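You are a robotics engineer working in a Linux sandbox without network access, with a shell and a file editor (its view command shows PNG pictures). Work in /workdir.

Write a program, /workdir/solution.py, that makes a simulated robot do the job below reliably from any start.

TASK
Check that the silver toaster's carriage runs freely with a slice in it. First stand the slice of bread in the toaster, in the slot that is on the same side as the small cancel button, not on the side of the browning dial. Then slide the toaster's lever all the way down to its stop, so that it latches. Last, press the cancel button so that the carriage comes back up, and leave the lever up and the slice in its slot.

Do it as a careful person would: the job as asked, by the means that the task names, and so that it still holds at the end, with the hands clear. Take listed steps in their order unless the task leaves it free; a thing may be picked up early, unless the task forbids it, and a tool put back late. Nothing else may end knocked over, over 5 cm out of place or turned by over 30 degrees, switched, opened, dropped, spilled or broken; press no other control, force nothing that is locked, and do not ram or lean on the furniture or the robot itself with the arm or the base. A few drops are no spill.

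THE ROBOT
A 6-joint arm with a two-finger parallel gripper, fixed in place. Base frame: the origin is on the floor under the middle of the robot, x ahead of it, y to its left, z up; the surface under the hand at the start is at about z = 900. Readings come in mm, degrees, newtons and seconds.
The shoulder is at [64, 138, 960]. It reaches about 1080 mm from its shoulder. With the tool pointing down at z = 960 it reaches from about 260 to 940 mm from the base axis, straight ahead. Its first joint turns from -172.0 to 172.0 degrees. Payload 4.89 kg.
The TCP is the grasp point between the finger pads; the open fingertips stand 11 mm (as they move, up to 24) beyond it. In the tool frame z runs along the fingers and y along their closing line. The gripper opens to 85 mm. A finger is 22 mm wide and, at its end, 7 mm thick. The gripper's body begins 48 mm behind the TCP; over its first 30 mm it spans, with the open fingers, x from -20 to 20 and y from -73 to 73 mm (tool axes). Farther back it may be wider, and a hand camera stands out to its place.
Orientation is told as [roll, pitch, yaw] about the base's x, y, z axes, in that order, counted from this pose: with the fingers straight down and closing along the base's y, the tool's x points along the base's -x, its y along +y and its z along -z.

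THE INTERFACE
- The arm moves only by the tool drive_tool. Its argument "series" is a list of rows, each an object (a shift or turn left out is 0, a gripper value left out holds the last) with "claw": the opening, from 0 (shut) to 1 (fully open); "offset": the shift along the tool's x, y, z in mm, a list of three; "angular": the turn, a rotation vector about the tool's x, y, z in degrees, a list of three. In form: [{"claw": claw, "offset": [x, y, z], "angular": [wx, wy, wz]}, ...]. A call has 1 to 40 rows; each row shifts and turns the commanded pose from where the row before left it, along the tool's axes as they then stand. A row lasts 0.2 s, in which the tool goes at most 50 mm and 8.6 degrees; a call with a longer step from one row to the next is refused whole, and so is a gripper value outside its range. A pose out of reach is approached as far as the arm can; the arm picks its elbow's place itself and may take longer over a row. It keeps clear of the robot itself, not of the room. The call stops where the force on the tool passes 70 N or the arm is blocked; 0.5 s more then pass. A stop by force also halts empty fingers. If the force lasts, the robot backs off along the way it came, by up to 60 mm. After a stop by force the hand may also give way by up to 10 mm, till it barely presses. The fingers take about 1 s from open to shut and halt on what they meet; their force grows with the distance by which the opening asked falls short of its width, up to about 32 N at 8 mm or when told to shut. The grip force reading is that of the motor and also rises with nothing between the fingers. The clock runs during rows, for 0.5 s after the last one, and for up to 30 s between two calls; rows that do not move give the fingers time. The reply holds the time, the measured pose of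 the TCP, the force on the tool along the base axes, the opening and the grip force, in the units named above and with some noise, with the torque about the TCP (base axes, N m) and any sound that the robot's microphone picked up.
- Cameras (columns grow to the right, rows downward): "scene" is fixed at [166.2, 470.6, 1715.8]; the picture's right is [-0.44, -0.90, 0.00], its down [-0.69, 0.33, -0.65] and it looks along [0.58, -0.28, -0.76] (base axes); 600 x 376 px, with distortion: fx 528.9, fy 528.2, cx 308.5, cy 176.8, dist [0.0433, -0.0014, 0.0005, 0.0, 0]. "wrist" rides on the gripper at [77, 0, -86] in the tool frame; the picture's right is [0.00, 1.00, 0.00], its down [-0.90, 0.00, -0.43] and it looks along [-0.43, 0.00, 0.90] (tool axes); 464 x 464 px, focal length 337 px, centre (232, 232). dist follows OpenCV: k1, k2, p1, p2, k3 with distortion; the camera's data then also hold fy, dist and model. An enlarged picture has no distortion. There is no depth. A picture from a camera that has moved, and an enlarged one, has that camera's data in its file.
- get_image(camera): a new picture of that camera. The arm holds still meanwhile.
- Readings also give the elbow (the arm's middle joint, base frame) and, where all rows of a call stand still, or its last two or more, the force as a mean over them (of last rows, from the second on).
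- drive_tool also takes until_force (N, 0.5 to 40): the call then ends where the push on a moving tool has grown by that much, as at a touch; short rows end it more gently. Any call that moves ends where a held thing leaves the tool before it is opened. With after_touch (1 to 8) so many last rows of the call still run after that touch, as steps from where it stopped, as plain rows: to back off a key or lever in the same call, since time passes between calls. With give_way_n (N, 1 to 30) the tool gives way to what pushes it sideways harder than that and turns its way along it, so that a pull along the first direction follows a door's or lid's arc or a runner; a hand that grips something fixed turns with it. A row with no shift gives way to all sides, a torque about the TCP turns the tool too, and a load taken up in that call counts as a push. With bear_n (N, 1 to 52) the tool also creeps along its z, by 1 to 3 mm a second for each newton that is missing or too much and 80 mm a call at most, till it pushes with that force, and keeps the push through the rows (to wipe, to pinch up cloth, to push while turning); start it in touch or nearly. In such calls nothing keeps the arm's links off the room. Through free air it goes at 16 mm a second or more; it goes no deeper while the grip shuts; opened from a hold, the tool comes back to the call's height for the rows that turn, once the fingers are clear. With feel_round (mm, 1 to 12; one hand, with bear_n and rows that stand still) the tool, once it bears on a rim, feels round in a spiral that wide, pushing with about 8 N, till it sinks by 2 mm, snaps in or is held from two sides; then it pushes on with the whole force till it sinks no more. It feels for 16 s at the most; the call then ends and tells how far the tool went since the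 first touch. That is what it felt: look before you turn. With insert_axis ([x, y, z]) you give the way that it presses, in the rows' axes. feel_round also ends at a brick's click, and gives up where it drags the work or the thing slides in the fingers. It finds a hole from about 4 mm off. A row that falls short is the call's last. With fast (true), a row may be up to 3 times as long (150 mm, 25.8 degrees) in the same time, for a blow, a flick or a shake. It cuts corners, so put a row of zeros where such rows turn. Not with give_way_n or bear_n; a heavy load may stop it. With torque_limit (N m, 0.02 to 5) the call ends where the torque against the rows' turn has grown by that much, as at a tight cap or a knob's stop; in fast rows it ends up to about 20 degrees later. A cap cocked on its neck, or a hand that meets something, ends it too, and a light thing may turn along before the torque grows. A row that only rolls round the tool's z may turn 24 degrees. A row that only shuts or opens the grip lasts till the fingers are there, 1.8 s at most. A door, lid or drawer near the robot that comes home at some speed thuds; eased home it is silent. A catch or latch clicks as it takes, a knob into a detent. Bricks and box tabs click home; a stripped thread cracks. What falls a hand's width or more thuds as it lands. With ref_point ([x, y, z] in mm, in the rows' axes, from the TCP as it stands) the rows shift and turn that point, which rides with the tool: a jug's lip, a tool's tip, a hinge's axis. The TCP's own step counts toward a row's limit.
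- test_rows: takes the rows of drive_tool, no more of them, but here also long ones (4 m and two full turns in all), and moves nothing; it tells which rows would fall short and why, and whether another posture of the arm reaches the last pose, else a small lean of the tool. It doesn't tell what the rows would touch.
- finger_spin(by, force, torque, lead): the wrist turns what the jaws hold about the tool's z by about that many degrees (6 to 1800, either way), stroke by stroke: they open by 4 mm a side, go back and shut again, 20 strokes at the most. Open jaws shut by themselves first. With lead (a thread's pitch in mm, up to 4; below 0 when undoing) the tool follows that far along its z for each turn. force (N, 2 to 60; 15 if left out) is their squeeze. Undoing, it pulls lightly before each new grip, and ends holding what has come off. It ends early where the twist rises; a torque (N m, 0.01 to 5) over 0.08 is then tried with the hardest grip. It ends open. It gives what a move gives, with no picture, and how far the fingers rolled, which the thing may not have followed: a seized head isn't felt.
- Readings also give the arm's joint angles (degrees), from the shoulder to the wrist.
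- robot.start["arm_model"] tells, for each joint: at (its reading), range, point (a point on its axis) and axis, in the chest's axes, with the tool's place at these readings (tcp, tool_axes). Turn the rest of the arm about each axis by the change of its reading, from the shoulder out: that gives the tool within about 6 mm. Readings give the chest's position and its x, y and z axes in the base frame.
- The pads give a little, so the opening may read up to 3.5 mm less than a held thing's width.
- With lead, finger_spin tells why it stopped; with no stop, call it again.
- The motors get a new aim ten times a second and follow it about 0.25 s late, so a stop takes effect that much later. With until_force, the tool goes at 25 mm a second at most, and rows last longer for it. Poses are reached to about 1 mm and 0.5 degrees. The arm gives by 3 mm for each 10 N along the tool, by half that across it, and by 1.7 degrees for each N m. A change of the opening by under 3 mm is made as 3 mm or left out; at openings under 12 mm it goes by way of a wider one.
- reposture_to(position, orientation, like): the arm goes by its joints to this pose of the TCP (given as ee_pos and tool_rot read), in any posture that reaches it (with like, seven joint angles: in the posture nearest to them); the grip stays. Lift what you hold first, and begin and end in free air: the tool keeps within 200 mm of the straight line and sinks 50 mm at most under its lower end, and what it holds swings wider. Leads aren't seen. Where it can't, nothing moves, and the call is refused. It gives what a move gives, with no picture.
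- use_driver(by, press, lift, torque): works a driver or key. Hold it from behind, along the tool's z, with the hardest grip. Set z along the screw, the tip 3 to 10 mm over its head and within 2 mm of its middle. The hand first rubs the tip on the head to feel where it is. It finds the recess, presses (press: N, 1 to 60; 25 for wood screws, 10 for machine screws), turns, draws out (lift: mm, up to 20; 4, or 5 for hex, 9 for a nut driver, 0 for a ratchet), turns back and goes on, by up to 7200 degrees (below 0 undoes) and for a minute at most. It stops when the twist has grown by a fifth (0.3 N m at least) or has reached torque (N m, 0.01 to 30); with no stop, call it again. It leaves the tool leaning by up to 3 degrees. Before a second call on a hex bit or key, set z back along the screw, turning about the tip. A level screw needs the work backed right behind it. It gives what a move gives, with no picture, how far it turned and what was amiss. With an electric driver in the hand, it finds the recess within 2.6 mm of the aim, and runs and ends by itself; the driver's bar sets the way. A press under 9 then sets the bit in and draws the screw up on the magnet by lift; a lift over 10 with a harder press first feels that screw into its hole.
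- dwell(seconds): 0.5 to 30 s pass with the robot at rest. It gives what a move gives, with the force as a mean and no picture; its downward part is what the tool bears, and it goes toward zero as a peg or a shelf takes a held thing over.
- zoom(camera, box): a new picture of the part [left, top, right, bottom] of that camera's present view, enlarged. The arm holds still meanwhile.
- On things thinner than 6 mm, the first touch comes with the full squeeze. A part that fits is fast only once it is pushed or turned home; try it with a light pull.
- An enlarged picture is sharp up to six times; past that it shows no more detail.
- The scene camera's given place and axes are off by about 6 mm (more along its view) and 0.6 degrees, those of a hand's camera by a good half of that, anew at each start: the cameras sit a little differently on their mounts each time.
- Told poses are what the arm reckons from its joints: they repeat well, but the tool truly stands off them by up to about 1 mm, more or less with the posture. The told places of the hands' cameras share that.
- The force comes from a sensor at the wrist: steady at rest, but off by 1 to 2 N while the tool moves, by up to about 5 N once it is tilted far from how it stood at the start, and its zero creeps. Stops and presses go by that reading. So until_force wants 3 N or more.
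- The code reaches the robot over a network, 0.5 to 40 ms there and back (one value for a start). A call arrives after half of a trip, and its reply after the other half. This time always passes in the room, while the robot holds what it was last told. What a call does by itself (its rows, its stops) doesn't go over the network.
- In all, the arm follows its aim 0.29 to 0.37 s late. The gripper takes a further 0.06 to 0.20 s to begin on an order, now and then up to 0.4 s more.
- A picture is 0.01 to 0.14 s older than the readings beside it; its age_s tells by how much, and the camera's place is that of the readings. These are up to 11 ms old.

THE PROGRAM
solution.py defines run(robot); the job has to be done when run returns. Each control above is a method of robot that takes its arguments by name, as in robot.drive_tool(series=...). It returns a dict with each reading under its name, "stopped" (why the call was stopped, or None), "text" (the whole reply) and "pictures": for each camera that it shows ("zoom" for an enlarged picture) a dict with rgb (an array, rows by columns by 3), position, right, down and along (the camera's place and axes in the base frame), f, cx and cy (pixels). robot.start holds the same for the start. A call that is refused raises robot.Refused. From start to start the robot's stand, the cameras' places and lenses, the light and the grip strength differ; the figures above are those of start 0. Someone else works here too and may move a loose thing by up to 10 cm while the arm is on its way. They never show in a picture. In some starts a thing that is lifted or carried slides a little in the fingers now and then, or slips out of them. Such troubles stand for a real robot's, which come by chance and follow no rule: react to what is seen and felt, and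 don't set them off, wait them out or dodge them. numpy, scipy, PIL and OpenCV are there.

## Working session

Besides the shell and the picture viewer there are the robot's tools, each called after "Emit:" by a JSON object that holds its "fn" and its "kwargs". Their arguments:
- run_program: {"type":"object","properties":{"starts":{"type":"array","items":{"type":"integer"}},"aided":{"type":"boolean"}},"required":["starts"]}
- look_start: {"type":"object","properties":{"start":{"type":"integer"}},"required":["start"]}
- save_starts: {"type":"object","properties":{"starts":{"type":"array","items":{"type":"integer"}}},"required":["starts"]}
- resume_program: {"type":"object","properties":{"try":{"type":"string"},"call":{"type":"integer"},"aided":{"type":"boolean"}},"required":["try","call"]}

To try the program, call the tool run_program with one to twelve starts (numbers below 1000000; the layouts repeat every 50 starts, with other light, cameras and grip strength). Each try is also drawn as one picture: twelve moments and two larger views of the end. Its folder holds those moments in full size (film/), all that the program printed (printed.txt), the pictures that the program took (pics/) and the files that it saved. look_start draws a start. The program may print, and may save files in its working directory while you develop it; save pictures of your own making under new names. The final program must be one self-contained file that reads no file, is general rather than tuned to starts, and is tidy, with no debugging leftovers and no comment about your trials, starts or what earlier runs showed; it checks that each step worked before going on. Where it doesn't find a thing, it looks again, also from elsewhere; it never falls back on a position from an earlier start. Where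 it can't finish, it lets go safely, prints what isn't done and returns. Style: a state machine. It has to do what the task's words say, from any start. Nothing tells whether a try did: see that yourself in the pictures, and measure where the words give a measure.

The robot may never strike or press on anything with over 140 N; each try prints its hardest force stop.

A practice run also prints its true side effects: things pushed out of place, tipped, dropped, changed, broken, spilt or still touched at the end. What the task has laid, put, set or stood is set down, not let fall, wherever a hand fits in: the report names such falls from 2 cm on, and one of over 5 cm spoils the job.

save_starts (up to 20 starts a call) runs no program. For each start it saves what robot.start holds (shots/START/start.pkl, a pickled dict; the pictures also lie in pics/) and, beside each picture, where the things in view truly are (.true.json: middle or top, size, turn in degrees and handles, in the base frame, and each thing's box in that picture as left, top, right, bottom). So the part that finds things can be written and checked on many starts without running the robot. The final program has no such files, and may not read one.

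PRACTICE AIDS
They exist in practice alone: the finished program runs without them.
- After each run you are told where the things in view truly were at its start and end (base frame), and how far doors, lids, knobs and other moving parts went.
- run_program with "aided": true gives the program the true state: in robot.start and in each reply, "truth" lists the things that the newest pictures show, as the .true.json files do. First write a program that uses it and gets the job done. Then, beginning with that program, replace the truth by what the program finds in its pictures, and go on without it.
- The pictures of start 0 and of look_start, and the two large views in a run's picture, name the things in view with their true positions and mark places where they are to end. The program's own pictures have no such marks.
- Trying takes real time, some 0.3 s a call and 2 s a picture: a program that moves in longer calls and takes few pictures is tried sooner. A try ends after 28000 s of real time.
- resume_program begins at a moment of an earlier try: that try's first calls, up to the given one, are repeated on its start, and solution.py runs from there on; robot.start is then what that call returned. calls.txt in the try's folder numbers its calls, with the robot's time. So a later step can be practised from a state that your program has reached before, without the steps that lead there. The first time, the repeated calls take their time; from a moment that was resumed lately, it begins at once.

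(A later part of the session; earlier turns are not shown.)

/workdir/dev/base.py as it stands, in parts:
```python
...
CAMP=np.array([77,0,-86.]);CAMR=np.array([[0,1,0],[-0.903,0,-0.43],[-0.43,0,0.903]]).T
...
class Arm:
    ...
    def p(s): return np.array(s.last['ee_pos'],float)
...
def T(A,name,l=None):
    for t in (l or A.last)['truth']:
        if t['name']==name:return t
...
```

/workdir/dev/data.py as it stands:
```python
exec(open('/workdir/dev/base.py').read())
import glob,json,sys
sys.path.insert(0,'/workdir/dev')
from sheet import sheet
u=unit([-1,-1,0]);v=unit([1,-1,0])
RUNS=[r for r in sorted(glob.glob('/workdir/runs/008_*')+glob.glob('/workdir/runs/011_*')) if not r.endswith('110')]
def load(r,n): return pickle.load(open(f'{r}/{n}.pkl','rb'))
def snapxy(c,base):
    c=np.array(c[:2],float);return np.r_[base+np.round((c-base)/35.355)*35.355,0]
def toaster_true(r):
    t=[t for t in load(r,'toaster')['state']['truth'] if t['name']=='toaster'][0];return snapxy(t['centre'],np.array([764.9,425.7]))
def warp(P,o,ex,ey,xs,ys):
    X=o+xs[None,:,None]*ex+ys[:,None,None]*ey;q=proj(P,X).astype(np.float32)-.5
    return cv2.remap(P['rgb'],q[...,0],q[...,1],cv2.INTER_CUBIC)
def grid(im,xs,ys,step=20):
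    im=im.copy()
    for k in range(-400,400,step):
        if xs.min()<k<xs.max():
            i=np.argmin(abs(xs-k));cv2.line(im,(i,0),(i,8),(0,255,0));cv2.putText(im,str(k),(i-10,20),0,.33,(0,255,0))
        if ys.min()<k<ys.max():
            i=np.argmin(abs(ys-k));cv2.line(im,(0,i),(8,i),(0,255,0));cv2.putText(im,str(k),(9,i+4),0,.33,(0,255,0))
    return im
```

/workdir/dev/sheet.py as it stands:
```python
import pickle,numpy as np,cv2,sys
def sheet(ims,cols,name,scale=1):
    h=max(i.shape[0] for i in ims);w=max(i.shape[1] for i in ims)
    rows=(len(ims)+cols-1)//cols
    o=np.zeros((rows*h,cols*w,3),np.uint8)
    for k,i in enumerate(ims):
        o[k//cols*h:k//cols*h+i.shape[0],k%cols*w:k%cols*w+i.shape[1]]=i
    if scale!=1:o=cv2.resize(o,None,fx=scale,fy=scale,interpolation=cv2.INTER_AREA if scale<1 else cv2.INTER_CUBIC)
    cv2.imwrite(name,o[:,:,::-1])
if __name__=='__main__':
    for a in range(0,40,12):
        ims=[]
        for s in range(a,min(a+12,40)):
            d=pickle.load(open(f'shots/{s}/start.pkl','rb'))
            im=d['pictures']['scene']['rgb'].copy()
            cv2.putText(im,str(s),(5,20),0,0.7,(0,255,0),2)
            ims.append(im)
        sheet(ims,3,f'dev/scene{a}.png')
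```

View /workdir/dev/v.png

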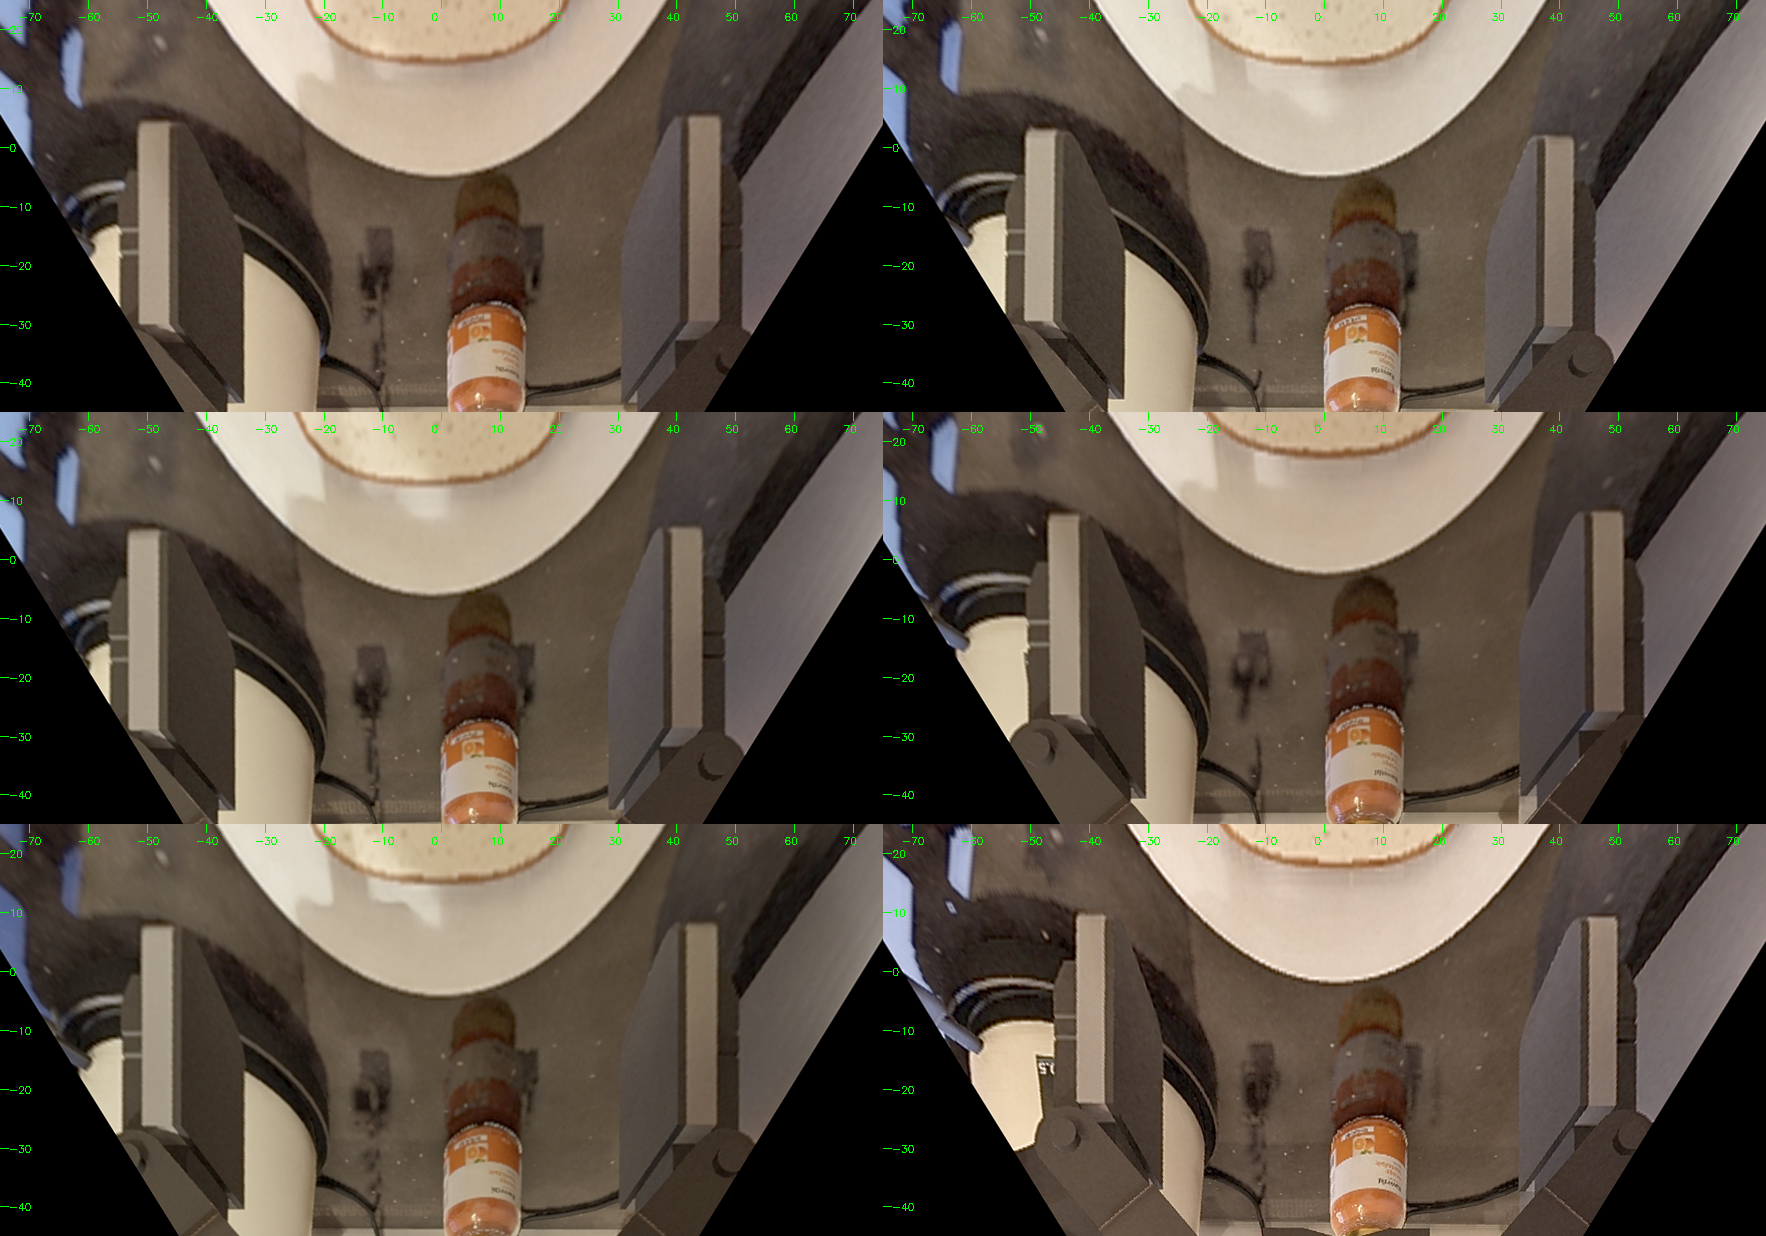

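```bash
cd /workdir; cat > dev/vis.py <<'E'
import numpy as np, cv2
from scipy.spatial.transform import Rotation
UP = np.array([0.0, 0.0, 1.0])


class View:
    """A picture with its camera: projects points and samples brightness or crust colour there."""

    def __init__(self, picture, mount_error=np.zeros(3)):
        self.axes = np.array([picture[k] for k in ("right", "down", "along")], float)
        self.origin = np.asarray(picture["position"], float) + mount_error @ self.axes
        self.focal = np.array([picture["f"], picture.get("fy", picture["f"])])
        self.centre = np.array([picture["cx"], picture["cy"]]) - 0.5
        self.dist = picture.get("dist")
        rgb = np.asarray(picture["rgb"], np.float32) + 14
        self.layers = {"light": np.log(rgb.mean(axis=2)), "crust": np.log(rgb[..., 0] / rgb[..., 2])}

    def project(self, points):
        local = (points - self.origin) @ self.axes.T
        depth = np.maximum(local[..., 2], 1.0)
        x, y = np.clip(local[..., 0] / depth, -1.3, 1.3), np.clip(local[..., 1] / depth, -1.3, 1.3)
        if self.dist is not None:
            k1, k2, p1, p2, k3 = self.dist
            r2 = x * x + y * y
            gain = 1 + r2 * (k1 + r2 * (k2 + r2 * k3))
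            x, y = (x * gain + 2 * p1 * x * y + p2 * (r2 + 2 * x * x),
                    y * gain + p1 * (r2 + 2 * y * y) + 2 * p2 * x * y)
        return np.stack([x, y], axis=-1) * self.focal + self.centre

    def sample(self, layer, points):
        """The layer's values at a 2-d array of points; NaN outside the picture."""
        pixels = self.project(points).astype(np.float32)
        return cv2.remap(self.layers[layer], pixels, None, cv2.INTER_LINEAR, borderValue=np.nan)


def contrast(difference, scale=0.25):
    return np.nan_to_num(difference / np.hypot(difference, scale))


def outline(corners, spacing, closed=True):
    """Points and outward normals along a counter-clockwise polygon."""
    corners = np.asarray(corners, float)
    ends = np.roll(corners, -1, axis=0)
    points, normals = [], []
    for a, b in list(zip(corners, ends))[:None if closed else -1]:
        length = np.linalg.norm(b - a)
        count = max(1, round(length / spacing))
        points += [a + (b - a) * (i + 0.5) / count for i in range(count)]
        normals += [np.array([b[1] - a[1], a[0] - b[0]]) / length] * count
    return np.array(points), np.array(normals)


def box(x0, x1, y0, y1):
    return [(x0, y0), (x1, y0), (x1, y1), (x0, y1)]


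def refine(score, guess, step, reach=4, rounds=4):
    """Coarse-to-fine grid search. score(candidates, blur) rates many candidates at once."""
    best, step = np.array(guess, float), np.array(step, float)
    for level in range(rounds):
        ticks = np.arange(-reach, reach + 1)
        grid = np.stack(np.meshgrid(*[ticks] * len(best)), axis=-1).reshape(-1, len(best))
        candidates = best + grid * step
        values = score(candidates, max(0.5 ** level, 0.4))
        best, step, reach = candidates[values.argmax()], step / 2, 2
    return best, values.max()
E
cat > dev/f1.py <<'E'
exec(open('/workdir/dev/data.py').read());exec(open('/workdir/dev/vis.py').read())
import time
np.set_printoptions(precision=2,suppress=True,linewidth=200)
CR=np.array([[0,1,0],[-0.9028,0,-0.43],[-0.43,0,0.9028]])
def mount(P,dims=(44,49.2,-27,7),x=11):
    V=View(P);y0,y1,z0,z1=dims
    parts=[outline(box(y0,y1,z0,z1),1.5),outline(box(-y1,-y0,z0,z1),1.5)]
    pts=np.vstack([p for p,n in parts]);nor=np.vstack([n for p,n in parts])
    pts=(np.c_[np.full(len(pts),x),pts]-CAMP)@CR.T@V.axes+V.origin;nor=np.c_[np.zeros(len(nor)),nor]@CR.T@V.axes
    wt=np.where(abs(np.vstack([n for p,n in parts])[:,1])>.5,3,1.);wt/=wt.sum()
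    def score(c,b):
        X=pts-(c@V.axes)[:,None]
        return contrast(V.sample('light',X-1.2*b*nor)-V.sample('light',X+1.2*b*nor))@wt
    return refine(score,np.zeros(3),[1.2,1.2,1.6],reach=8,rounds=5)
if __name__=='__main__':
    E=[]
    for r in RUNS:
        t=time.time();res=[mount(load(r,n)) for n in('toaster','plate0','pushed','placed','end')]
        S=np.array([a for a,b in res]);print(r[-3:],np.median(S,0),S.std(0),np.array([b for a,b in res]),round(time.time()-t,2));E.append(np.median(S,0))
    print(np.mean(E,0),np.std(E,0))
    E=[mount(pickle.load(open(f'shots/{i}/start.pkl','rb'))['pictures']['wrist']) for i in range(50)]
    print(np.array([b for a,b in E]));E=np.array([a for a,b in E]);print(np.median(E,0),np.mean(E,0),np.std(E,0),abs(E).max(0))
E
python3 dev/f1.py
```

```text
100 [ 2.47 -1.28  4.2 ] [0.03 0.13 0.15] [0.86 0.91 0.87 0.87 0.86] 0.34
101 [ 4.57 -3.67  0.  ] [0.07 0.19 0.33] [0.84 0.94 0.92 0.84 0.81] 0.31
102 [ 4.72 -1.35  2.5 ] [0.03 0.09 0.15] [0.93 0.93 0.85 0.93 0.93] 0.3
103 [-2.77 -1.2  -0.1 ] [0.04 0.28 0.08] [0.76 0.95 0.94 0.76 0.74] 0.3
104 [ 1.57 -0.75  0.2 ] [0.07 0.06 0.26] [0.84 0.94 0.94 0.82 0.85] 0.27
105 [-3.98 -0.53 -8.4 ] [0.1  0.16 0.46] [0.81 0.94 0.94 0.77 0.82] 0.3
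106 [ 1.12  0.9  -3.8 ] [0.06 0.22 0.31] [0.85 0.94 0.94 0.83 0.85] 0.31
107 [ 3.45 -1.2  -4.3 ] [0.06 0.31 0.06] [0.86 0.94 0.93 0.83 0.85] 0.3
108 [-3.9 -2.4 -3.3] [0.11 0.31 0.45] [0.74 0.94 0.94 0.75 0.73] 0.29
109 [-0.6  -0.53  0.2 ] [0.11 0.31 0.31] [0.79 0.93 0.93 0.77 0.82] 0.29
111 [-2.4  -1.57 -0.6 ] [0.05 0.33 0.04] [0.78 0.95 0.93 0.77 0.77] 0.29
112 [ 0.38  2.55 -4.4 ] [0.07 0.05 0.16] [0.81 0.89 0.88 0.81 0.82] 0.28
113 [-1.57 -0.07  2.5 ] [0.03 0.22 0.35] [0.83 0.96 0.94 0.82 0.81] 0.29
114 [ 2.02  1.43 -1.1 ] [0.05 0.14 0.37] [0.86 0.95 0.95 0.88 0.86] 0.29
115 [ 2.25 -1.87  0.2 ] [0.05 0.07 0.12] [0.79 0.92 0.92 0.79 0.8 ] 0.29
116 [-1.72  1.65  6.4 ] [0.11 0.31 0.17] [0.8  0.93 0.92 0.8  0.79] 0.29
117 [-1.35  2.62  3.9 ] [0.06 0.13 0.17] [0.8  0.94 0.93 0.79 0.8 ] 0.28
[ 0.25 -0.43 -0.35] [2.72 1.69 3.59]
[0.82 0.88 0.84 0.72 0.68 0.74 0.88 0.76 0.63 0.95 0.7  0.72 0.83 0.9  0.77 0.91 0.91 0.94 0.68 0.76 0.76 0.75 0.96 0.74 0.75 0.72 0.93 0.91 0.72 0.75 0.75 0.74 0.85 0.72 0.78 0.72 0.72 0.75 0.78
 0.93 0.73 0.94 0.73 0.73 0.78 0.91 0.87 0.95 0.89 0.9 ]
[-0.52  0.38 -0.4 ] [-0.34  0.8  -0.28] [2.3  1.87 3.76] [6.38 5.25 8.6 ]
```

```bash
cd /workdir; cat > dev/f2.py <<'E'
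__name__='x';exec(open('/workdir/dev/f1.py').read())
M={r:mount(load(r,'plate0'))[0] for r in RUNS};pickle.dump(M,open('dev/M.pkl','wb'))
def cal(r,n):
    P=dict(load(r,n));P['position']=P['position']+M[r]@np.array([P['right'],P['down'],P['along']]);return P
def avg(n,o,ex,ey,xs,ys):
    return np.mean([255*(warp(cal(r,n),o(r),ex,ey,xs,ys)/255.)**.6 for r in RUNS],0).astype(np.uint8)
out=[]
xs=np.arange(-100,100,.33);ys=np.arange(-110,110,.33)
out.append(grid(avg('toaster',lambda r:toaster_true(r)+1090*Z,v,u,xs,ys),xs,ys,10))
zs=np.arange(1110,890,-.33)
out.append(grid(avg('toaster',lambda r:toaster_true(r)+135*u+1000*Z,v,Z,xs,zs-1000),xs,zs-1000,10))
out.append(grid(avg('btn',lambda r:toaster_true(r)+138*u+1000*Z,v,Z,xs,zs-1000),xs,zs-1000,10))
pl=lambda r:toaster_true(r)+133*u+260*v
out.append(grid(avg('plate0',lambda r:pl(r)+919*Z,v,u,xs,ys),xs,ys,10))
out.append(grid(avg('pushed',lambda r:pl(r)+930*Z+60*u,v,u,xs,ys),xs,ys,10))
out.append(grid(avg('lever0',lambda r:toaster_true(r)+150*u+1063*Z,v,u,xs,ys),xs,ys,10))
sheet(out,3,'dev/v.png')
for t in load(RUNS[0],'toaster')['state']['truth']:print({k:v for k,v in t.items() if k not in('box',)})
print(toaster_true(RUNS[0]),pl(RUNS[0]))
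E
python3 dev/f2.py
```

```text
{'name': 'slice of bread', 'centre': [820.0, 183.0, 913.0], 'corners': [[816.0, 115.0, 909.0], [888.0, 180.0, 910.0], [821.0, 251.0, 913.0], [751.0, 176.0, 917.0]], 'top_z': 919.0}
{'name': 'toaster lever', 'centre': [708.0, 439.0, 1026.0], 'handles': [[624.0, 355.0, 1063.0]], 'moves': 'slides', 'axis': [0.0, 0.0, -1.0], 'now': -0.0, 'shut_open': [0.0, 76.0]}
{'name': 'toaster cancel button', 'centre': [612.0, 386.0, 938.0], 'handles': [[611.0, 384.0, 938.0]], 'moves': 'slides', 'axis': [0.71, 0.71, 0.0], 'now': -0.0, 'shut_open': [0.0, 2.0]}
{'name': 'toaster browning dial', 'centre': [652.0, 341.0, 938.0], 'handles': [[651.0, 340.0, 938.0]], 'moves': 'turns', 'axis': [0.71, 0.71, 0.0], 'pivot': [656.0, 345.0, 938.0], 'now': 100.0, 'shut_open': [0.0, 250.0]}
{'name': 'toaster', 'centre': [730.0, 461.0, 995.0], 'size': [170.0, 270.0, 190.0], 'yaw': -45.0, 'tilt': 0, 'foot_top_z': [900.0, 1090.0]}
{'name': 'kitchen scale tare button', 'centre': [434.0, 455.0, 919.0], 'handles': [[434.0, 455.0, 921.0]], 'moves': 'slides', 'axis': [0.0, 0.0, -1.0], 'now': -0.0, 'shut_open': [0.0, 2.0]}
{'name': 'kitchen scale', 'centre': [456.0, 555.0, 909.0], 'size': [170.0, 220.0, 18.0], 'yaw': -45.0, 'tilt': 0, 'foot_top_z': [900.0, 918.0]}
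{'name': 'side plate', 'centre': [820.0, 184.0, 910.0], 'size': [200.0, 197.0, 20.0], 'yaw': -45.0, 'tilt': 0, 'foot_top_z': [900.0, 920.0]}
[729.54 461.06   0.  ] [819.35 183.16   0.  ]
```

View /workdir/dev/v.png

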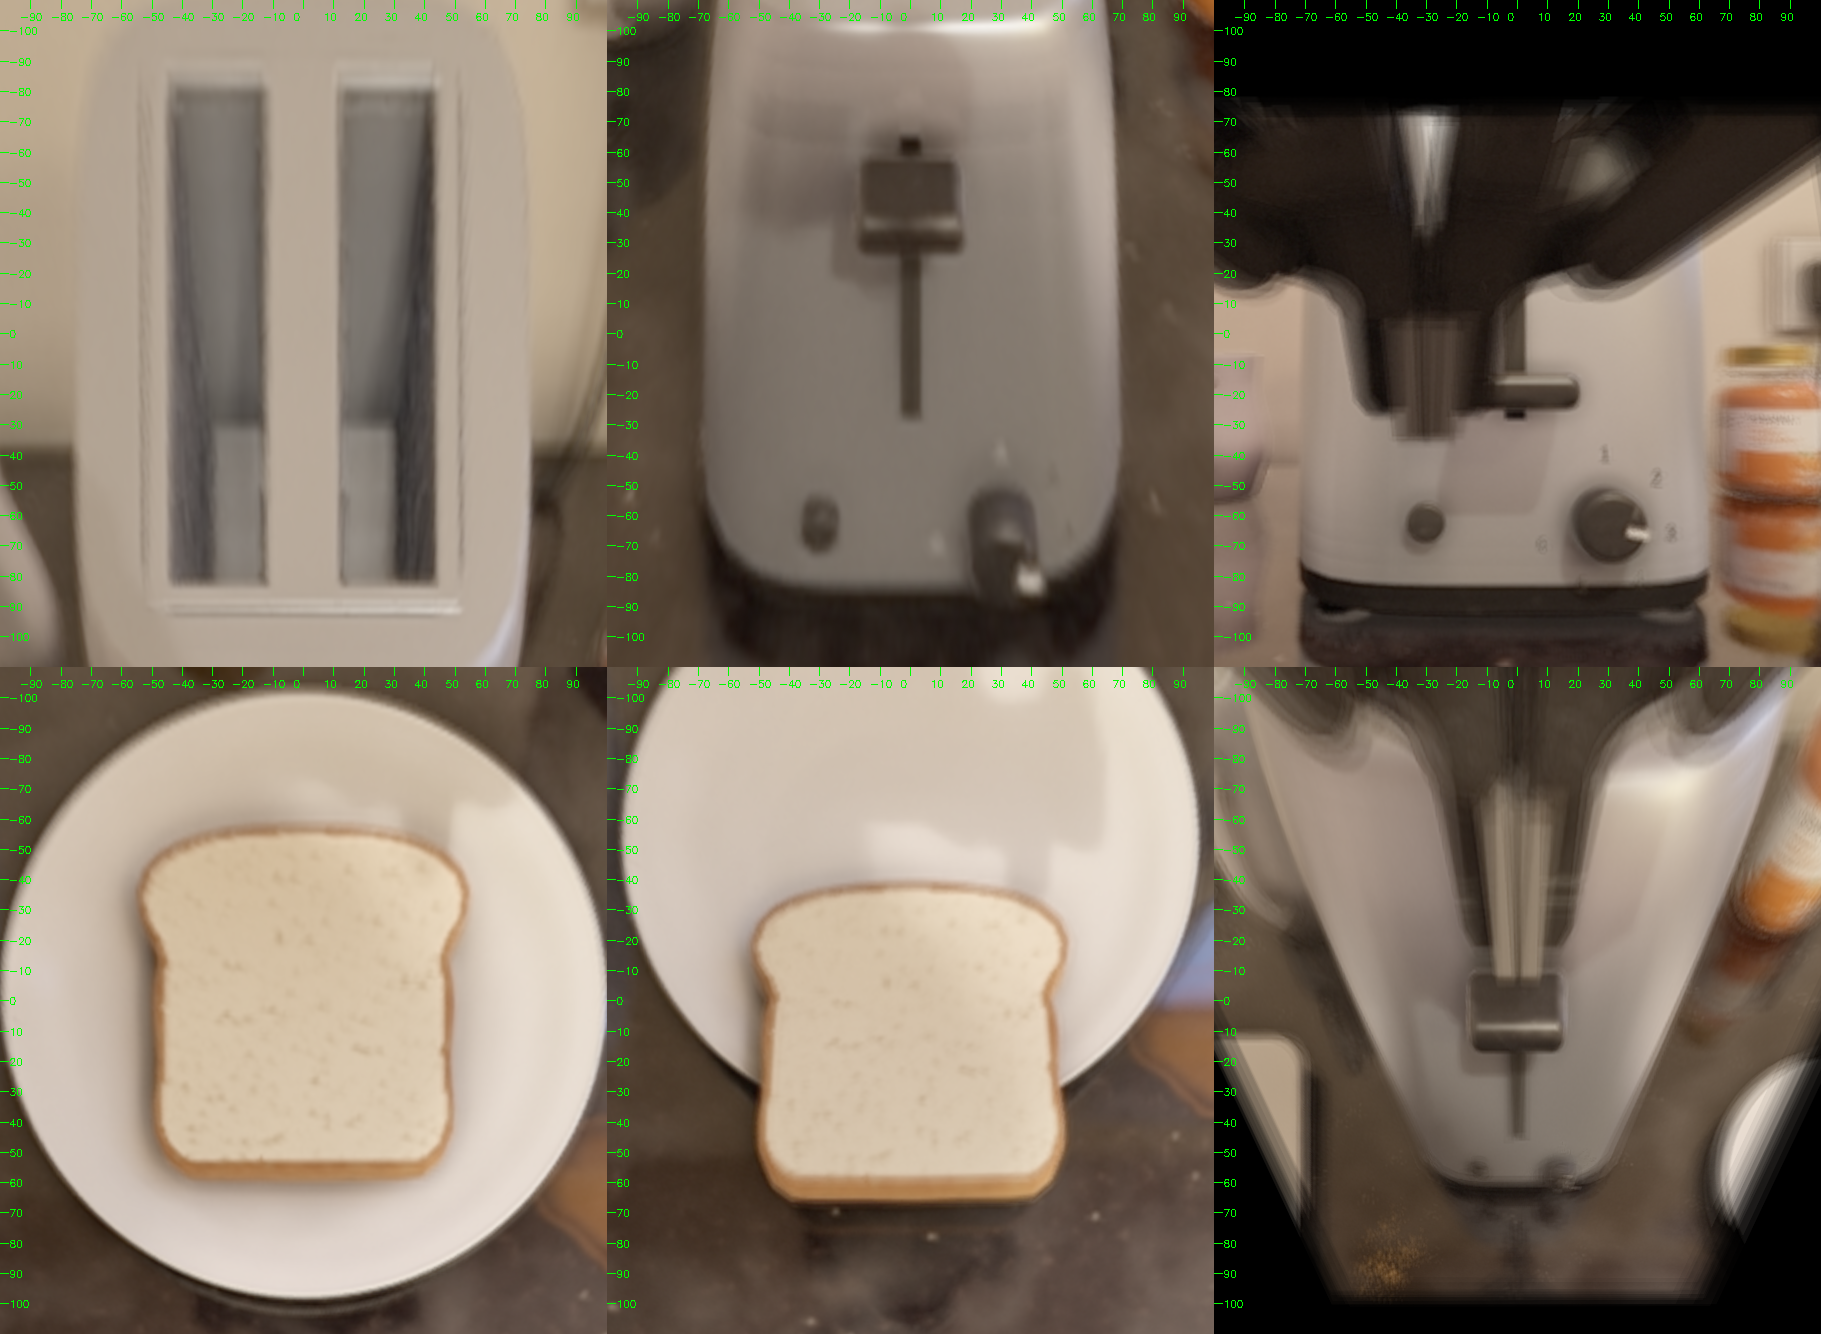

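```bash
cd /workdir; cat > dev/f3.py <<'E'
exec(open('/workdir/dev/data.py').read())
for r in RUNS:
    P=load(r,'over');c=toaster_true(r);t=[t for t in P['state']['truth'] if 'bread' in t['name']][0]
    C=np.array(t['corners'])-c;C=np.c_[C@u,C@v,C[:,2]];p=np.array(P['state0']['ee_pos'])-c
    Q=load(r,'pushed');t=[t for t in Q['state']['truth'] if 'bread' in t['name']][0];D=np.array(t['corners'])-(c+133*u+260*v);D=np.c_[D@u,D@v,D[:,2]]
    print(r[-3:],C.round().astype(int).tolist(),round(p@v,1),D.round().astype(int).tolist())
for i in range(50):
    S=pickle.load(open(f'shots/{i}/start.pkl','rb'));print(i,np.round(S['ee_pos']).astype(int).tolist(),np.round(S['tool_rot']).astype(int).tolist(),np.round(S['joint angles']).astype(int).tolist(),end=' | ' if i%2==0 else '\n')
E
python3 dev/f3.py; grep -rn -A3 test_rows runs/*/calls.txt | head -20; ls runs/011_start108/pics | head -4; cat runs/011_start108/pics/*1_wrist.json | head -c 700
```

```text
100 [[68, -14, 1121], [-39, -17, 1109], [-38, -38, 1193], [68, -24, 1120]] -27.0 [[118, 46, 928], [24, 49, 916], [22, -48, 913], [122, -44, 927]]
101 [[68, -15, 1122], [-40, -19, 1118], [-39, -38, 1194], [68, -27, 1121]] -28.2 [[119, 47, 928], [24, 50, 916], [26, -52, 916], [121, -43, 928]]
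102 [[71, -15, 1120], [-38, -22, 1117], [-36, -38, 1194], [71, -26, 1120]] -27.6 [[119, 46, 928], [24, 49, 916], [22, -49, 913], [122, -44, 927]]
103 [[68, -17, 1120], [-40, -22, 1117], [-37, -39, 1194], [70, -28, 1119]] -28.8 [[118, 47, 929], [23, 52, 916], [25, -52, 916], [120, -42, 928]]
104 [[68, -15, 1120], [-39, -15, 1110], [-38, -37, 1194], [69, -26, 1119]] -28.7 [[120, 47, 928], [24, 50, 916], [27, -52, 916], [122, -43, 927]]
105 [[67, -17, 1120], [-39, -29, 1196], [-39, -43, 1118], [68, -29, 1120]] -27.0 [[119, 47, 928], [24, 49, 916], [27, -53, 916], [123, -43, 927]]
106 [[68, -15, 1121], [-40, -16, 1111], [-38, -37, 1195], [68, -25, 1120]] -27.9 [[120, 46, 928], [24, 51, 916], [27, -51, 916], [122, -44, 927]]
107 [[71, -16, 1119], [-38, -23, 1115], [-36, -38, 1193], [71, -28, 1119]] -28.0 [[117, 46, 929], [23, 50, 916], [20, -48, 913], [121, -44, 928]]
108 [[68, -17, 1121], [-39, -21, 1118], [-38, -37, 1195], [70, -28, 1120]] -27.9 [[120, 46, 928], [25, 50, 916], [26, -52, 916], [122, -44, 927]]
109 [[68, -16, 1122], [-40, -19, 1116], [-41, -38, 1193], [68, -26, 1121]] -28.3 [[119, 47, 928], [24, 51, 916], [22, -47, 913], [122, -42, 928]]
111 [[70, -14, 1120], [-39, -18, 1116], [-38, -37, 1193], [70, -25, 1119]] -27.7 [[121, 47, 927], [25, 50, 916], [28, -53, 916], [124, -43, 926]]
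112 [[69, -15, 1122], [-39, -19, 1117], [-38, -36, 1194], [70, -27, 1121]] -27.2 [[120, 47, 928], [25, 51, 916], [27, -52, 916], [123, -43, 927]]
113 [[70, -14, 1121], [-37, -15, 1109], [-38, -35, 1193], [70, -26, 1120]] -27.6 [[118, 46, 929], [23, 50, 916], [21, -47, 913], [121, -43, 928]]
114 [[69, -20, 1119], [-40, -28, 1192], [-37, -44, 1115], [70, -31, 1120]] -28.6 [[118, 47, 929], [24, 51, 916], [24, -52, 916], [121, -43, 928]]
115 [[71, -16, 1122], [-37, -21, 1116], [-38, -37, 1193], [71, -27, 1122]] -27.9 [[118, 47, 929], [23, 51, 916], [21, -48, 913], [122, -43, 928]]
116 [[70, -14, 1122], [-38, -17, 1111], [-36, -37, 1195], [70, -25, 1121]] -27.3 [[121, 46, 927], [25, 50, 916], [27, -52, 916], [123, -44, 926]]
117 [[69, -15, 1121], [-38, -18, 1111], [-35, -38, 1196], [70, -26, 1120]] -28.5 [[119, 45, 928], [25, 51, 916], [26, -52, 916], [121, -44, 928]]
0 [368, 125, 1296] [0, 0, 0] [-2, -20, 0, 83, 63, 90, -2] | 1 [268, 401, 1252] [0, 0, 0] [45, -6, 0, 80, 74, 90, 45]
2 [386, 39, 1332] [0, 0, 0] [-17, -18, 0, 76, 58, 90, -17] | 3 [345, 178, 1321] [0, 0, 0] [9, -18, 0, 77, 60, 90, 8]
4 [340, 315, 1230] [0, 0, 0] [30, -11, 0, 87, 76, 90, 30] | 5 [225, 417, 1251] [0, 0, 0] [51, -6, 0, 80, 74, 90, 51]
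6 [218, 321, 1312] [0, 0, 0] [42, -16, 0, 78, 62, 90, 42] | 7 [445, -165, 1270] [0, 0, 0] [-42, -10, 0, 80, 70, 90, -42]
8 [201, 332, 1311] [0, 0, 0] [45, -15, 0, 77, 62, 90, 45] | 9 [195, 441, 1241] [0, 0, 0] [56, -5, 0, 80, 75, 90, 56]
10 [183, 342, 1340] [0, 0, 0] [49, -13, 0, 71, 58, 90, 48] | 11 [382, -72, 1289] [0, 0, 0] [-37, -21, 0, 84, 64, 90, -37]
12 [266, 392, 1250] [0, 0, 0] [45, -7, 0, 81, 74, 90, 45] | 13 [416, 200, 1276] [0, 0, 0] [10, -11, 0, 80, 69, 90, 10]
14 [424, -90, 1334] [0, 0, 0] [-35, -12, 0, 71, 59, 90, -35] | 15 [469, 70, 1277] [0, 0, 0] [-9, -10, 0, 79, 69, 90, -9]
16 [182, 343, 1278] [0, 0, 0] [49, -17, 0, 84, 67, 90, 49] | 17 [331, 201, 1263] [0, 0, 0] [13, -21, 0, 89, 68, 90, 14]
18 [277, 271, 1330] [0, 0, 0] [29, -16, 0, 74, 59, 90, 29] | 19 [442, -172, 1255] [0, 0, 0] [-43, -10, 0, 83, 72, 90, -43]
20 [184, 342, 1327] [0, 0, 0] [48, -14, 0, 74, 60, 90, 48] | 21 [235, 309, 1305] [0, 0, 0] [38, -16, 0, 79, 63, 90, 38]
22 [190, 407, 1210] [0, 0, 0] [54, -11, 0, 90, 79, 90, 54] | 23 [386, -37, 1297] [0, 0, 0] [-31, -20, 0, 83, 62, 90, -31]
24 [296, 252, 1281] [0, 0, 0] [24, -19, 0, 85, 66, 90, 24] | 25 [484, -111, 1235] [0, 0, 0] [-32, -8, 0, 84, 76, 90, -32]
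26 [194, 336, 1319] [0, 0, 0] [46, -14, 0, 76, 61, 90, 46] | 27 [385, 46, 1239] [0, 0, 0] [-16, -24, 0, 94, 70, 90, -16]
28 [387, 32, 1292] [0, 0, 0] [-18, -21, 0, 84, 63, 90, -18] | 29 [263, 285, 1309] [0, 0, 0] [32, -17, 0, 79, 62, 90, 32]
30 [276, 335, 1240] [0, 0, 0] [38, -14, 0, 88, 74, 90, 38] | 31 [291, 256, 1318] [0, 0, 0] [25, -17, 0, 77, 60, 90, 25]
32 [454, -66, 1287] [0, 0, 0] [-29, -12, 0, 78, 67, 90, -29] | 33 [387, -28, 1293] [0, 0, 0] [-29, -21, 0, 84, 63, 90, -29]
34 [296, 251, 1338] [0, 0, 0] [24, -16, 0, 73, 58, 90, 24] | 35 [276, 272, 1304] [0, 0, 0] [29, -17, 0, 80, 63, 90, 29]
36 [206, 329, 1284] [0, 0, 0] [44, -17, 0, 83, 66, 90, 44] | 37 [377, -92, 1313] [0, 0, 0] [-40, -19, 0, 80, 60, 90, -40]
38 [381, -73, 1291] [0, 0, 0] [-37, -21, 0, 84, 64, 90, -37] | 39 [334, 198, 1324] [0, 0, 0] [12, -17, 0, 77, 59, 90, 12]
40 [375, -101, 1294] [0, 0, 0] [-42, -20, 0, 83, 63, 90, -42] | 41 [508, 61, 1253] [0, 0, 0] [-10, -6, 0, 79, 73, 90, -10]
42 [244, 302, 1310] [0, 0, 0] [36, -16, 0, 78, 62, 90, 36] | 43 [264, 285, 1338] [0, 0, 0] [32, -15, 0, 72, 58, 90, 32]
44 [388, -16, 1315] [0, 0, 0] [-27, -19, 0, 79, 60, 90, -27] | 45 [322, 217, 1281] [0, 0, 0] [16, -20, 0, 85, 66, 90, 16]
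46 [437, 85, 1322] [0, 0, 0] [-8, -11, 0, 72, 61, 90, -7] | 47 [474, 24, 1237] [0, 0, 0] [-16, -12, 0, 87, 75, 90, -16]
48 [466, 82, 1255] [0, 0, 0] [-7, -11, 0, 83, 72, 90, -7] | 49 [436, 188, 1245] [0, 0, 0] [8, -11, 0, 84, 74, 90, 8]
000_scene.json
000_scene.png
000_wrist.json
000_wrist.pngcat: 'runs/011_start108/pics/*1_wrist.json': No such file or directory
```

```bash
cd /workdir; cat > dev/vis.py <<'E'
import cv2
import numpy as np
from scipy.spatial.transform import Rotation

UP = np.array([0.0, 0.0, 1.0])
COUNTER = 900.0
SLOT_TOP = COUNTER + 190
RIM_TOP = COUNTER + 20
SLICE_TOP = COUNTER + 19
FACE = 135.0
CRUMB_HALF = [(53, 38), (49.5, 44), (42, 46.5), (-12, 45.5), (-25, 49.5), (-35, 51), (-46, 44), (-52.5, 29),
              (-55.5, 10)]


def heading(degrees):
    """Horizontal unit vectors at these bearings."""
    angle = np.radians(degrees)
    return np.stack([np.cos(angle), np.sin(angle), np.zeros_like(angle)], axis=-1)


def place(poses, local):
    """Points given as (ahead, left, z) in the base frame, for each of the poses (x, y, bearing, ...)."""
    poses = np.atleast_2d(poses)
    ahead, left = heading(poses[:, 2])[:, None], heading(poses[:, 2] + 90)[:, None]
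    origin = np.c_[poses[:, :2], np.zeros(len(poses))][:, None]
    return origin + local[..., :1] * ahead + local[..., 1:2] * left + local[..., 2:] * UP


def outline(corners, spacing):
    """Points and outward normals, as (n, 2, 2), along a counter-clockwise polygon."""
    corners = np.asarray(corners, float)
    edges = []
    for a, b in zip(corners, np.roll(corners, -1, axis=0)):
        length = np.linalg.norm(b - a)
        count = max(1, round(length / spacing))
        normal = np.array([b[1] - a[1], a[0] - b[0]]) / length
        edges += [(a + (b - a) * (i + 0.5) / count, normal) for i in range(count)]
    return np.array(edges)


def rectangle(x0, x1, y0, y1, spacing):
    """A rectangle's outline, with its short sides sampled twice as densely as its long ones."""
    corners = [(x0, y0), (x1, y0), (x1, y1), (x0, y1)]
    short = int(x1 - x0 < y1 - y0)
    sides, ends = outline(corners, spacing), outline(corners, spacing / 3)
    return np.vstack([sides[abs(sides[:, 1, short]) < 0.5], ends[abs(ends[:, 1, short]) > 0.5]])


def circle(x, y, radius, count):
    normals = heading(np.arange(count) * 360 / count)[:, :2]
    return np.stack([normals * radius + (x, y), normals], axis=1)


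def lifted(edges, axis, level):
    """Flat edges as edges in space, on the plane where this axis has this level."""
    solid = np.insert(edges, axis, 0.0, axis=2)
    solid[:, 0, axis] = level
    return solid


SLOTS = lifted(np.vstack([rectangle(-82, 82, 12, 44.5, 9), rectangle(-82, 82, -44.5, -12, 9)]), 2, SLOT_TOP)
RIM = lifted(circle(0, 0, 99.5, 72), 2, RIM_TOP)
CRUMB = lifted(outline(CRUMB_HALF + [(a, -b) for a, b in CRUMB_HALF[::-1]], 5), 2, SLICE_TOP)
STRIPS = lifted(np.vstack([rectangle(44, 49.2, -27, 7, 1.5), rectangle(-49.2, -44, -27, 7, 1.5)]), 0, 11)


def soft_sign(difference, size, scale=0.25):
    return np.nan_to_num(difference / np.hypot(size, scale))


class View:
    """A picture with its camera, to be sampled at points in space."""

    def __init__(self, picture, mount_error=np.zeros(3)):
        self.axes = np.array([picture[key] for key in ("right", "down", "along")], float)
        self.origin = np.asarray(picture["position"], float) + mount_error @ self.axes
        self.focal = np.array([picture["f"], picture.get("fy", picture["f"])])
        self.centre = np.array([picture["cx"], picture["cy"]]) - 0.5
        self.dist = picture.get("dist")
        rgb = np.asarray(picture["rgb"], np.float32) + 14
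        light = np.log(rgb.mean(axis=2))
        self.layers = {"light": light, "dark": -light, "crust": np.log(rgb[..., 0] / rgb[..., 2])}

    def project(self, points):
        local = (points - self.origin) @ self.axes.T
        depth = np.maximum(local[..., 2], 1.0)
        x, y = np.clip(local[..., 0] / depth, -1.3, 1.3), np.clip(local[..., 1] / depth, -1.3, 1.3)
        if self.dist is not None:
            k1, k2, p1, p2, k3 = self.dist
            r2 = x * x + y * y
            gain = 1 + r2 * (k1 + r2 * (k2 + r2 * k3))
            x, y = (x * gain + 2 * p1 * x * y + p2 * (r2 + 2 * x * x),
                    y * gain + p1 * (r2 + 2 * y * y) + 2 * p2 * x * y)
        return np.stack([x, y], axis=-1) * self.focal + self.centre

    def sample(self, layer, points):
        """The layer's values at a table of points; NaN outside the picture."""
        pixels = self.project(points).astype(np.float32)
        return cv2.remap(self.layers[layer], pixels, None, cv2.INTER_LINEAR, borderValue=np.nan)

    def rise(self, layer, inner, outer):
        """For each row of point pairs, how clearly the layer rises from inner to outer: -1 to 1."""
        difference = self.sample(layer, outer) - self.sample(layer, inner)
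        return soft_sign(difference, difference).mean(axis=1)

    def sweep(self, layer, edges, bearings, cell=3.0, widen=0):
        """The pose, anywhere in reach, at which the layer rises best across these level edges, and its score."""
        xs, ys = np.arange(0, 1150, cell), np.arange(-700, 1000, cell)
        plane = self.sample(layer, np.stack(np.broadcast_arrays(xs, ys[:, None], edges[0, 0, 2]), axis=-1))
        if widen:
            plane = cv2.dilate(plane, np.ones((2 * widen + 1,) * 2))
        slope_y, slope_x = np.gradient(cv2.GaussianBlur(plane, (5, 5), 0.8))
        size = np.hypot(slope_x, slope_y)
        slopes = [soft_sign(slope, size, 0.08) for slope in (slope_x, slope_y)]
        points = edges[:, 0] - edges[:, 1] * widen * cell
        half = int(np.linalg.norm(points[:, :2], axis=1).max() / cell) + 2
        best = (None, -1.0)
        for bearing in bearings:
            cells = np.rint(place((0, 0, bearing), points)[0] / cell).astype(int) + half
            normals = place((0, 0, bearing), edges[:, 1])[0] / len(edges)
            score = 0
            for axis, slope in enumerate(slopes):
                kernel = np.zeros((2 * half + 1,) * 2, np.float32)
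                np.add.at(kernel, (cells[:, 1], cells[:, 0]), normals[:, axis])
                score = score + cv2.filter2D(slope, -1, kernel, borderType=cv2.BORDER_CONSTANT)
            row, column = np.unravel_index(score.argmax(), score.shape)
            if score[row, column] > best[1]:
                best = (np.array([xs[column], ys[row], bearing], float), score[row, column])
        return best


def refine(score, guess, step, reach=4, rounds=4):
    """Coarse-to-fine grid search. score(candidates, gap) rates many candidates, with a gap that narrows."""
    best, step = np.array(guess, float), np.array(step, float)
    for level in range(rounds):
        ticks = np.meshgrid(*[np.arange(-reach, reach + 1) * size if size else [0.0] for size in step])
        candidates = best + np.stack(ticks, axis=-1).reshape(-1, len(best))
        values = score(candidates, max(0.5 ** level, 0.5))
        best, step, reach = candidates[values.argmax()], step / 2, 2
    return best, values.max()
E
cat > dev/g1.py <<'E'
exec(open('/workdir/dev/data.py').read());exec(open('/workdir/dev/vis.py').read())
np.set_printoptions(precision=1,suppress=True,linewidth=200)
for i in range(50):
    S=pickle.load(open(f'shots/{i}/start.pkl','rb'));V=View(S['pictures']['scene'])
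    tr=json.load(open(glob.glob(f'shots/{i}/**/*scene*.true.json',recursive=True)[0]));tr=tr if isinstance(tr,list) else list(tr.values())[-1]
    g=lambda n:np.r_[[t for t in tr if t['name']==n][0]['centre'][:2],0]
    c=g('toaster');pl=c+133*u+260*v
    t=time.time()
    a,sa=V.sweep('light',SLOTS,np.arange(0,180,5));b,sb=V.sweep('dark',RIM,[0]);s,ss=V.sweep('crust',CRUMB,np.arange(0,360,7.5),widen=1)
    print(i,a-c,'%.2f'%sa,(b-pl)[:2],'%.2f'%sb,s-pl,'%.2f'%ss,'%.1fs'%(time.time()-t))
E
python3 dev/g1.py
```

```text
Traceback (most recent call last):
  File "/workdir/dev/g1.py", line 7, in <module>
    c=g('toaster');pl=c+133*u+260*v
  File "/workdir/dev/g1.py", line 6, in <lambda>
    g=lambda n:np.r_[[t for t in tr if t['name']==n][0]['centre'][:2],0]
                     ~~~~~~~~~~~~~~~~~~~~~~~~~~~~~~~^^^
IndexError: list index out of range
```

```bash
cd /workdir; ls -R shots/0; head -c 600 shots/0/pics/*scene*.true.json
```

```text
shots/0:
pics
start.pkl

shots/0/pics:
000_scene.json
000_scene.png
000_scene.true.json
000_wrist.json
000_wrist.png
000_wrist.true.json
{"time_s": 0.0, "things": [{"name": "slice of bread", "centre": [820.0, 183.0, 913.0], "corners": [[816.0, 114.0, 909.0], [888.0, 180.0, 910.0], [821.0, 251.0, 913.0], [751.0, 176.0, 917.0]], "top_z": 919.0, "box": [259, 137, 323, 185]}, {"name": "toaster lever", "centre": [708.0, 439.0, 1026.0], "handles": [[624.0, 355.0, 1063.0]], "moves": "slides", "axis": [0.0, 0.0, -1.0], "now": -0.0, "shut_open": [0.0, 76.0], "box": [228, 210, 249, 232]}, {"name": "toaster cancel button", "centre": [612.0, 386.0, 938.0], "handles": [[611.0, 384.0, 938.0]], "moves": "slides", "axis": [0.71, 0.71, 0.0], "n
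```

```bash
cd /workdir; cat > dev/g1.py <<'E'
exec(open('/workdir/dev/data.py').read());exec(open('/workdir/dev/vis.py').read())
np.set_printoptions(precision=0,suppress=True,linewidth=200)
for i in range(50):
    S=pickle.load(open(f'shots/{i}/start.pkl','rb'));V=View(S['pictures']['scene'])
    tr=json.load(open(f'shots/{i}/pics/000_scene.true.json'))['things']
    g=lambda n:np.r_[[t for t in tr if t['name']==n][0]['centre'][:2],0]
    c=g('toaster');pl=c+133*u+260*v
    t=time.time()
    a,sa=V.sweep('light',SLOTS,np.arange(0,180,5));b,sb=V.sweep('dark',RIM,[0]);s,ss=V.sweep('crust',CRUMB,np.arange(0,360,7.5),widen=1)
    print(i,a-c,'%.2f'%sa,(b-pl)[:2],'%.2f'%sb,s-pl,'%.2f'%ss,'%.1fs'%(time.time()-t))
E
python3 dev/g1.py
```

```text
Traceback (most recent call last):
  File "/workdir/dev/g1.py", line 7, in <module>
    c=g('toaster');pl=c+133*u+260*v
  File "/workdir/dev/g1.py", line 6, in <lambda>
    g=lambda n:np.r_[[t for t in tr if t['name']==n][0]['centre'][:2],0]
                     ~~~~~~~~~~~~~~~~~~~~~~~~~~~~~~~^^^
IndexError: list index out of range
```

```bash
cd /workdir; python3 - <<'E'
import json
for i in (0,1,2):
    print([t['name'] for t in json.load(open(f'shots/{i}/pics/000_scene.true.json'))['things']])
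E
sed -i "s/c=g('toaster');pl=c+133\*u+260\*v/c=np.r_[[t for t in tr if t['name']=='toaster lever'][0]['handles'][0][:2],0]-150*u;pl=c+133*u+260*v/" dev/g1.py; python3 dev/g1.py
```

```text
['slice of bread', 'toaster lever', 'toaster cancel button']
['slice of bread', 'toaster lever', 'toaster cancel button', 'kitchen scale tare button', 'kitchen scale']
['slice of bread', 'toaster lever', 'toaster cancel button']
0 [11.  3. 45.] 0.96 [14.  5.] 0.99 [ 11.   5. 225.] 0.70 2.0s
1 [13.  8. 45.] 0.94 [13.  7.] 0.78 [ 10.  10. 225.] 0.60 2.2s
2 [  2. -13.  45.] 0.96 [  2. -17.] 0.79 [ -1. -11. 225.] 0.56 2.2s
3 [-8. -9. 45.] 0.96 [-11.  -7.] 0.98 [-11.  -7. 225.] 0.62 2.0s
4 [  9. -10.  45.] 0.93 [ 9. -8.] 0.99 [  6. -11. 225.] 0.76 1.9s
5 [ 2.  6. 45.] 0.90 [5. 2.] 0.98 [  5.   2. 225.] 0.71 1.9s
6 [ 4. 23. 45.] 0.90 [ 4. 19.] 0.98 [  4.  16. 225.] 0.66 1.9s
7 [-7.  5. 45.] 0.95 [-16.   7.] 0.72 [-13.  10. 225.] 0.59 1.9s
8 [-8. 12. 45.] 0.96 [-5. 17.] 0.99 [ -8.  17. 225.] 0.65 2.1s
9 [-6. -1. 45.] 0.92 [-6.  1.] 0.98 [ -6.  -2. 225.] 0.59 1.9s
10 [-1. -3. 45.] 0.93 [-1. -1.] 0.99 [ -1.  -4. 225.] 0.81 1.9s
11 [-2.  5. 45.] 0.96 [-2. 10.] 0.87 [ -2.  13. 225.] 0.63 2.0s
12 [ 8. 14. 45.] 0.90 [11. 10.] 0.99 [ 11.  10. 225.] 0.76 2.0s
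13 [  7. -12.  45.] 0.93 [10. -7.] 0.99 [  7.  -7. 225.] 0.76 1.9s
14 [-6. 14. 45.] 0.96 [-9. 22.] 0.88 [-12.  25. 225.] 0.60 1.9s
15 [-1. -6. 45.] 0.95 [-7. -7.] 0.99 [ -7.  -7. 225.] 0.65 1.9s
16 [-2. -7. 45.] 0.95 [ -2. -14.] 0.69 [-38. -38.  45.] 0.40 1.9s
17 [-13.  -1.  45.] 0.95 [-13.   4.] 0.85 [-16.   7. 225.] 0.61 2.0s
18 [-8. 12. 45.] 0.91 [-5.  8.] 0.98 [ -8.   8. 225.] 0.70 2.0s
19 [-9. -7. 45.] 0.95 [-6. -5.] 0.88 [ -6.  -2. 225.] 0.56 1.9s
20 [-4. -3. 45.] 0.92 [-1. -4.] 0.99 [ -1.  -4. 225.] 0.63 1.9s
21 [10.  2. 45.] 0.96 [10. -2.] 0.72 [-23. -32.  45.] 0.42 1.9s
22 [11. -1. 45.] 0.93 [14.  1.] 0.99 [ 14.  -2. 225.] 0.64 2.1s
23 [10. -6. 45.] 0.94 [10. -7.] 0.96 [  7.  -7. 225.] 0.62 2.1s
24 [ -3. -25.  45.] 0.88 [ -6. -17.] 0.99 [ -6. -17. 225.] 0.70 2.0s
25 [-10.   6.  45.] 0.96 [-7.  8.] 0.99 [-10.   8. 225.] 0.68 1.9s
26 [-8.  2. 45.] 0.92 [-8.  4.] 0.99 [ -8.   1. 225.] 0.58 2.3s
27 [ 2. -4. 45.] 0.96 [ 2. -5.] 0.99 [  2.  -5. 225.] 0.79 2.1s
28 [ -8. -24.  45.] 0.93 [ -8. -19.] 0.99 [ -8. -19. 225.] 0.70 1.8s
29 [ 3. 17. 45.] 0.86 [9. 7.] 0.94 [  6.   7. 225.] 0.72 1.8s
30 [-16.  -0.  45.] 0.91 [-13.  -1.] 0.98 [-16.  -4. 225.] 0.53 1.9s
31 [-5. -1. 45.] 0.96 [-5. -2.] 0.70 [-428.  -17.  308.] 0.49 1.8s
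32 [ -7. -13.  45.] 0.96 [ -7. -17.] 0.88 [ -7. -17. 225.] 0.76 1.8s
33 [-11.  -3.  45.] 0.96 [-11.  -4.] 0.88 [-14.  -1. 225.] 0.58 1.9s
34 [ 3. -1. 45.] 0.92 [3. 4.] 0.99 [  3.   1. 225.] 0.73 1.8s
35 [10.  2. 45.] 0.96 [4. 1.] 0.57 [-290. -284.  225.] 0.45 1.7s
36 [ 5. -1. 45.] 0.91 [ 2. -2.] 0.99 [  2.  -5. 225.] 0.75 1.8s
37 [13. -0. 45.] 0.95 [13. -4.] 0.91 [ 13.  -1. 225.] 0.56 1.8s
38 [-0. -1. 45.] 0.86 [-3.  1.] 0.99 [ -3.   1. 225.] 0.71 1.8s
39 [-20.  -6.  45.] 0.93 [-20.  -1.] 0.99 [-20.  -4. 225.] 0.61 1.9s
40 [18. -4. 45.] 0.94 [21. -5.] 0.95 [ 18.  -5. 225.] 0.56 1.9s
41 [ -8. -21.  45.] 0.94 [ -5. -13.] 0.99 [ -8. -16. 225.] 0.78 2.0s
42 [-9.  5. 45.] 0.96 [-15.   7.] 0.81 [-15.  10. 225.] 0.50 2.1s
43 [ 6. -4. 45.] 0.91 [6. 4.] 0.99 [  6.   1. 225.] 0.63 2.0s
44 [12. -1. 45.] 0.92 [15. -2.] 0.99 [ 15.  -2. 225.] 0.83 1.9s
45 [-15. -13.  45.] 0.93 [-18.  -8.] 0.99 [-18. -11. 225.] 0.65 2.0s
46 [12. 14. 45.] 0.93 [15. 13.] 0.94 [ 12.  16. 225.] 0.70 2.1s
47 [-6. -1. 45.] 0.96 [-3. -2.] 0.92 [120. -80.  60.] 0.56 2.0s
48 [  9. -13.  45.] 0.95 [ 15. -17.] 0.83 [ 213. -131.  248.] 0.49 2.0s
49 [ -6. -19.  45.] 0.96 [  0. -26.] 0.86 [  0. -23. 225.] 0.63 2.0s
```

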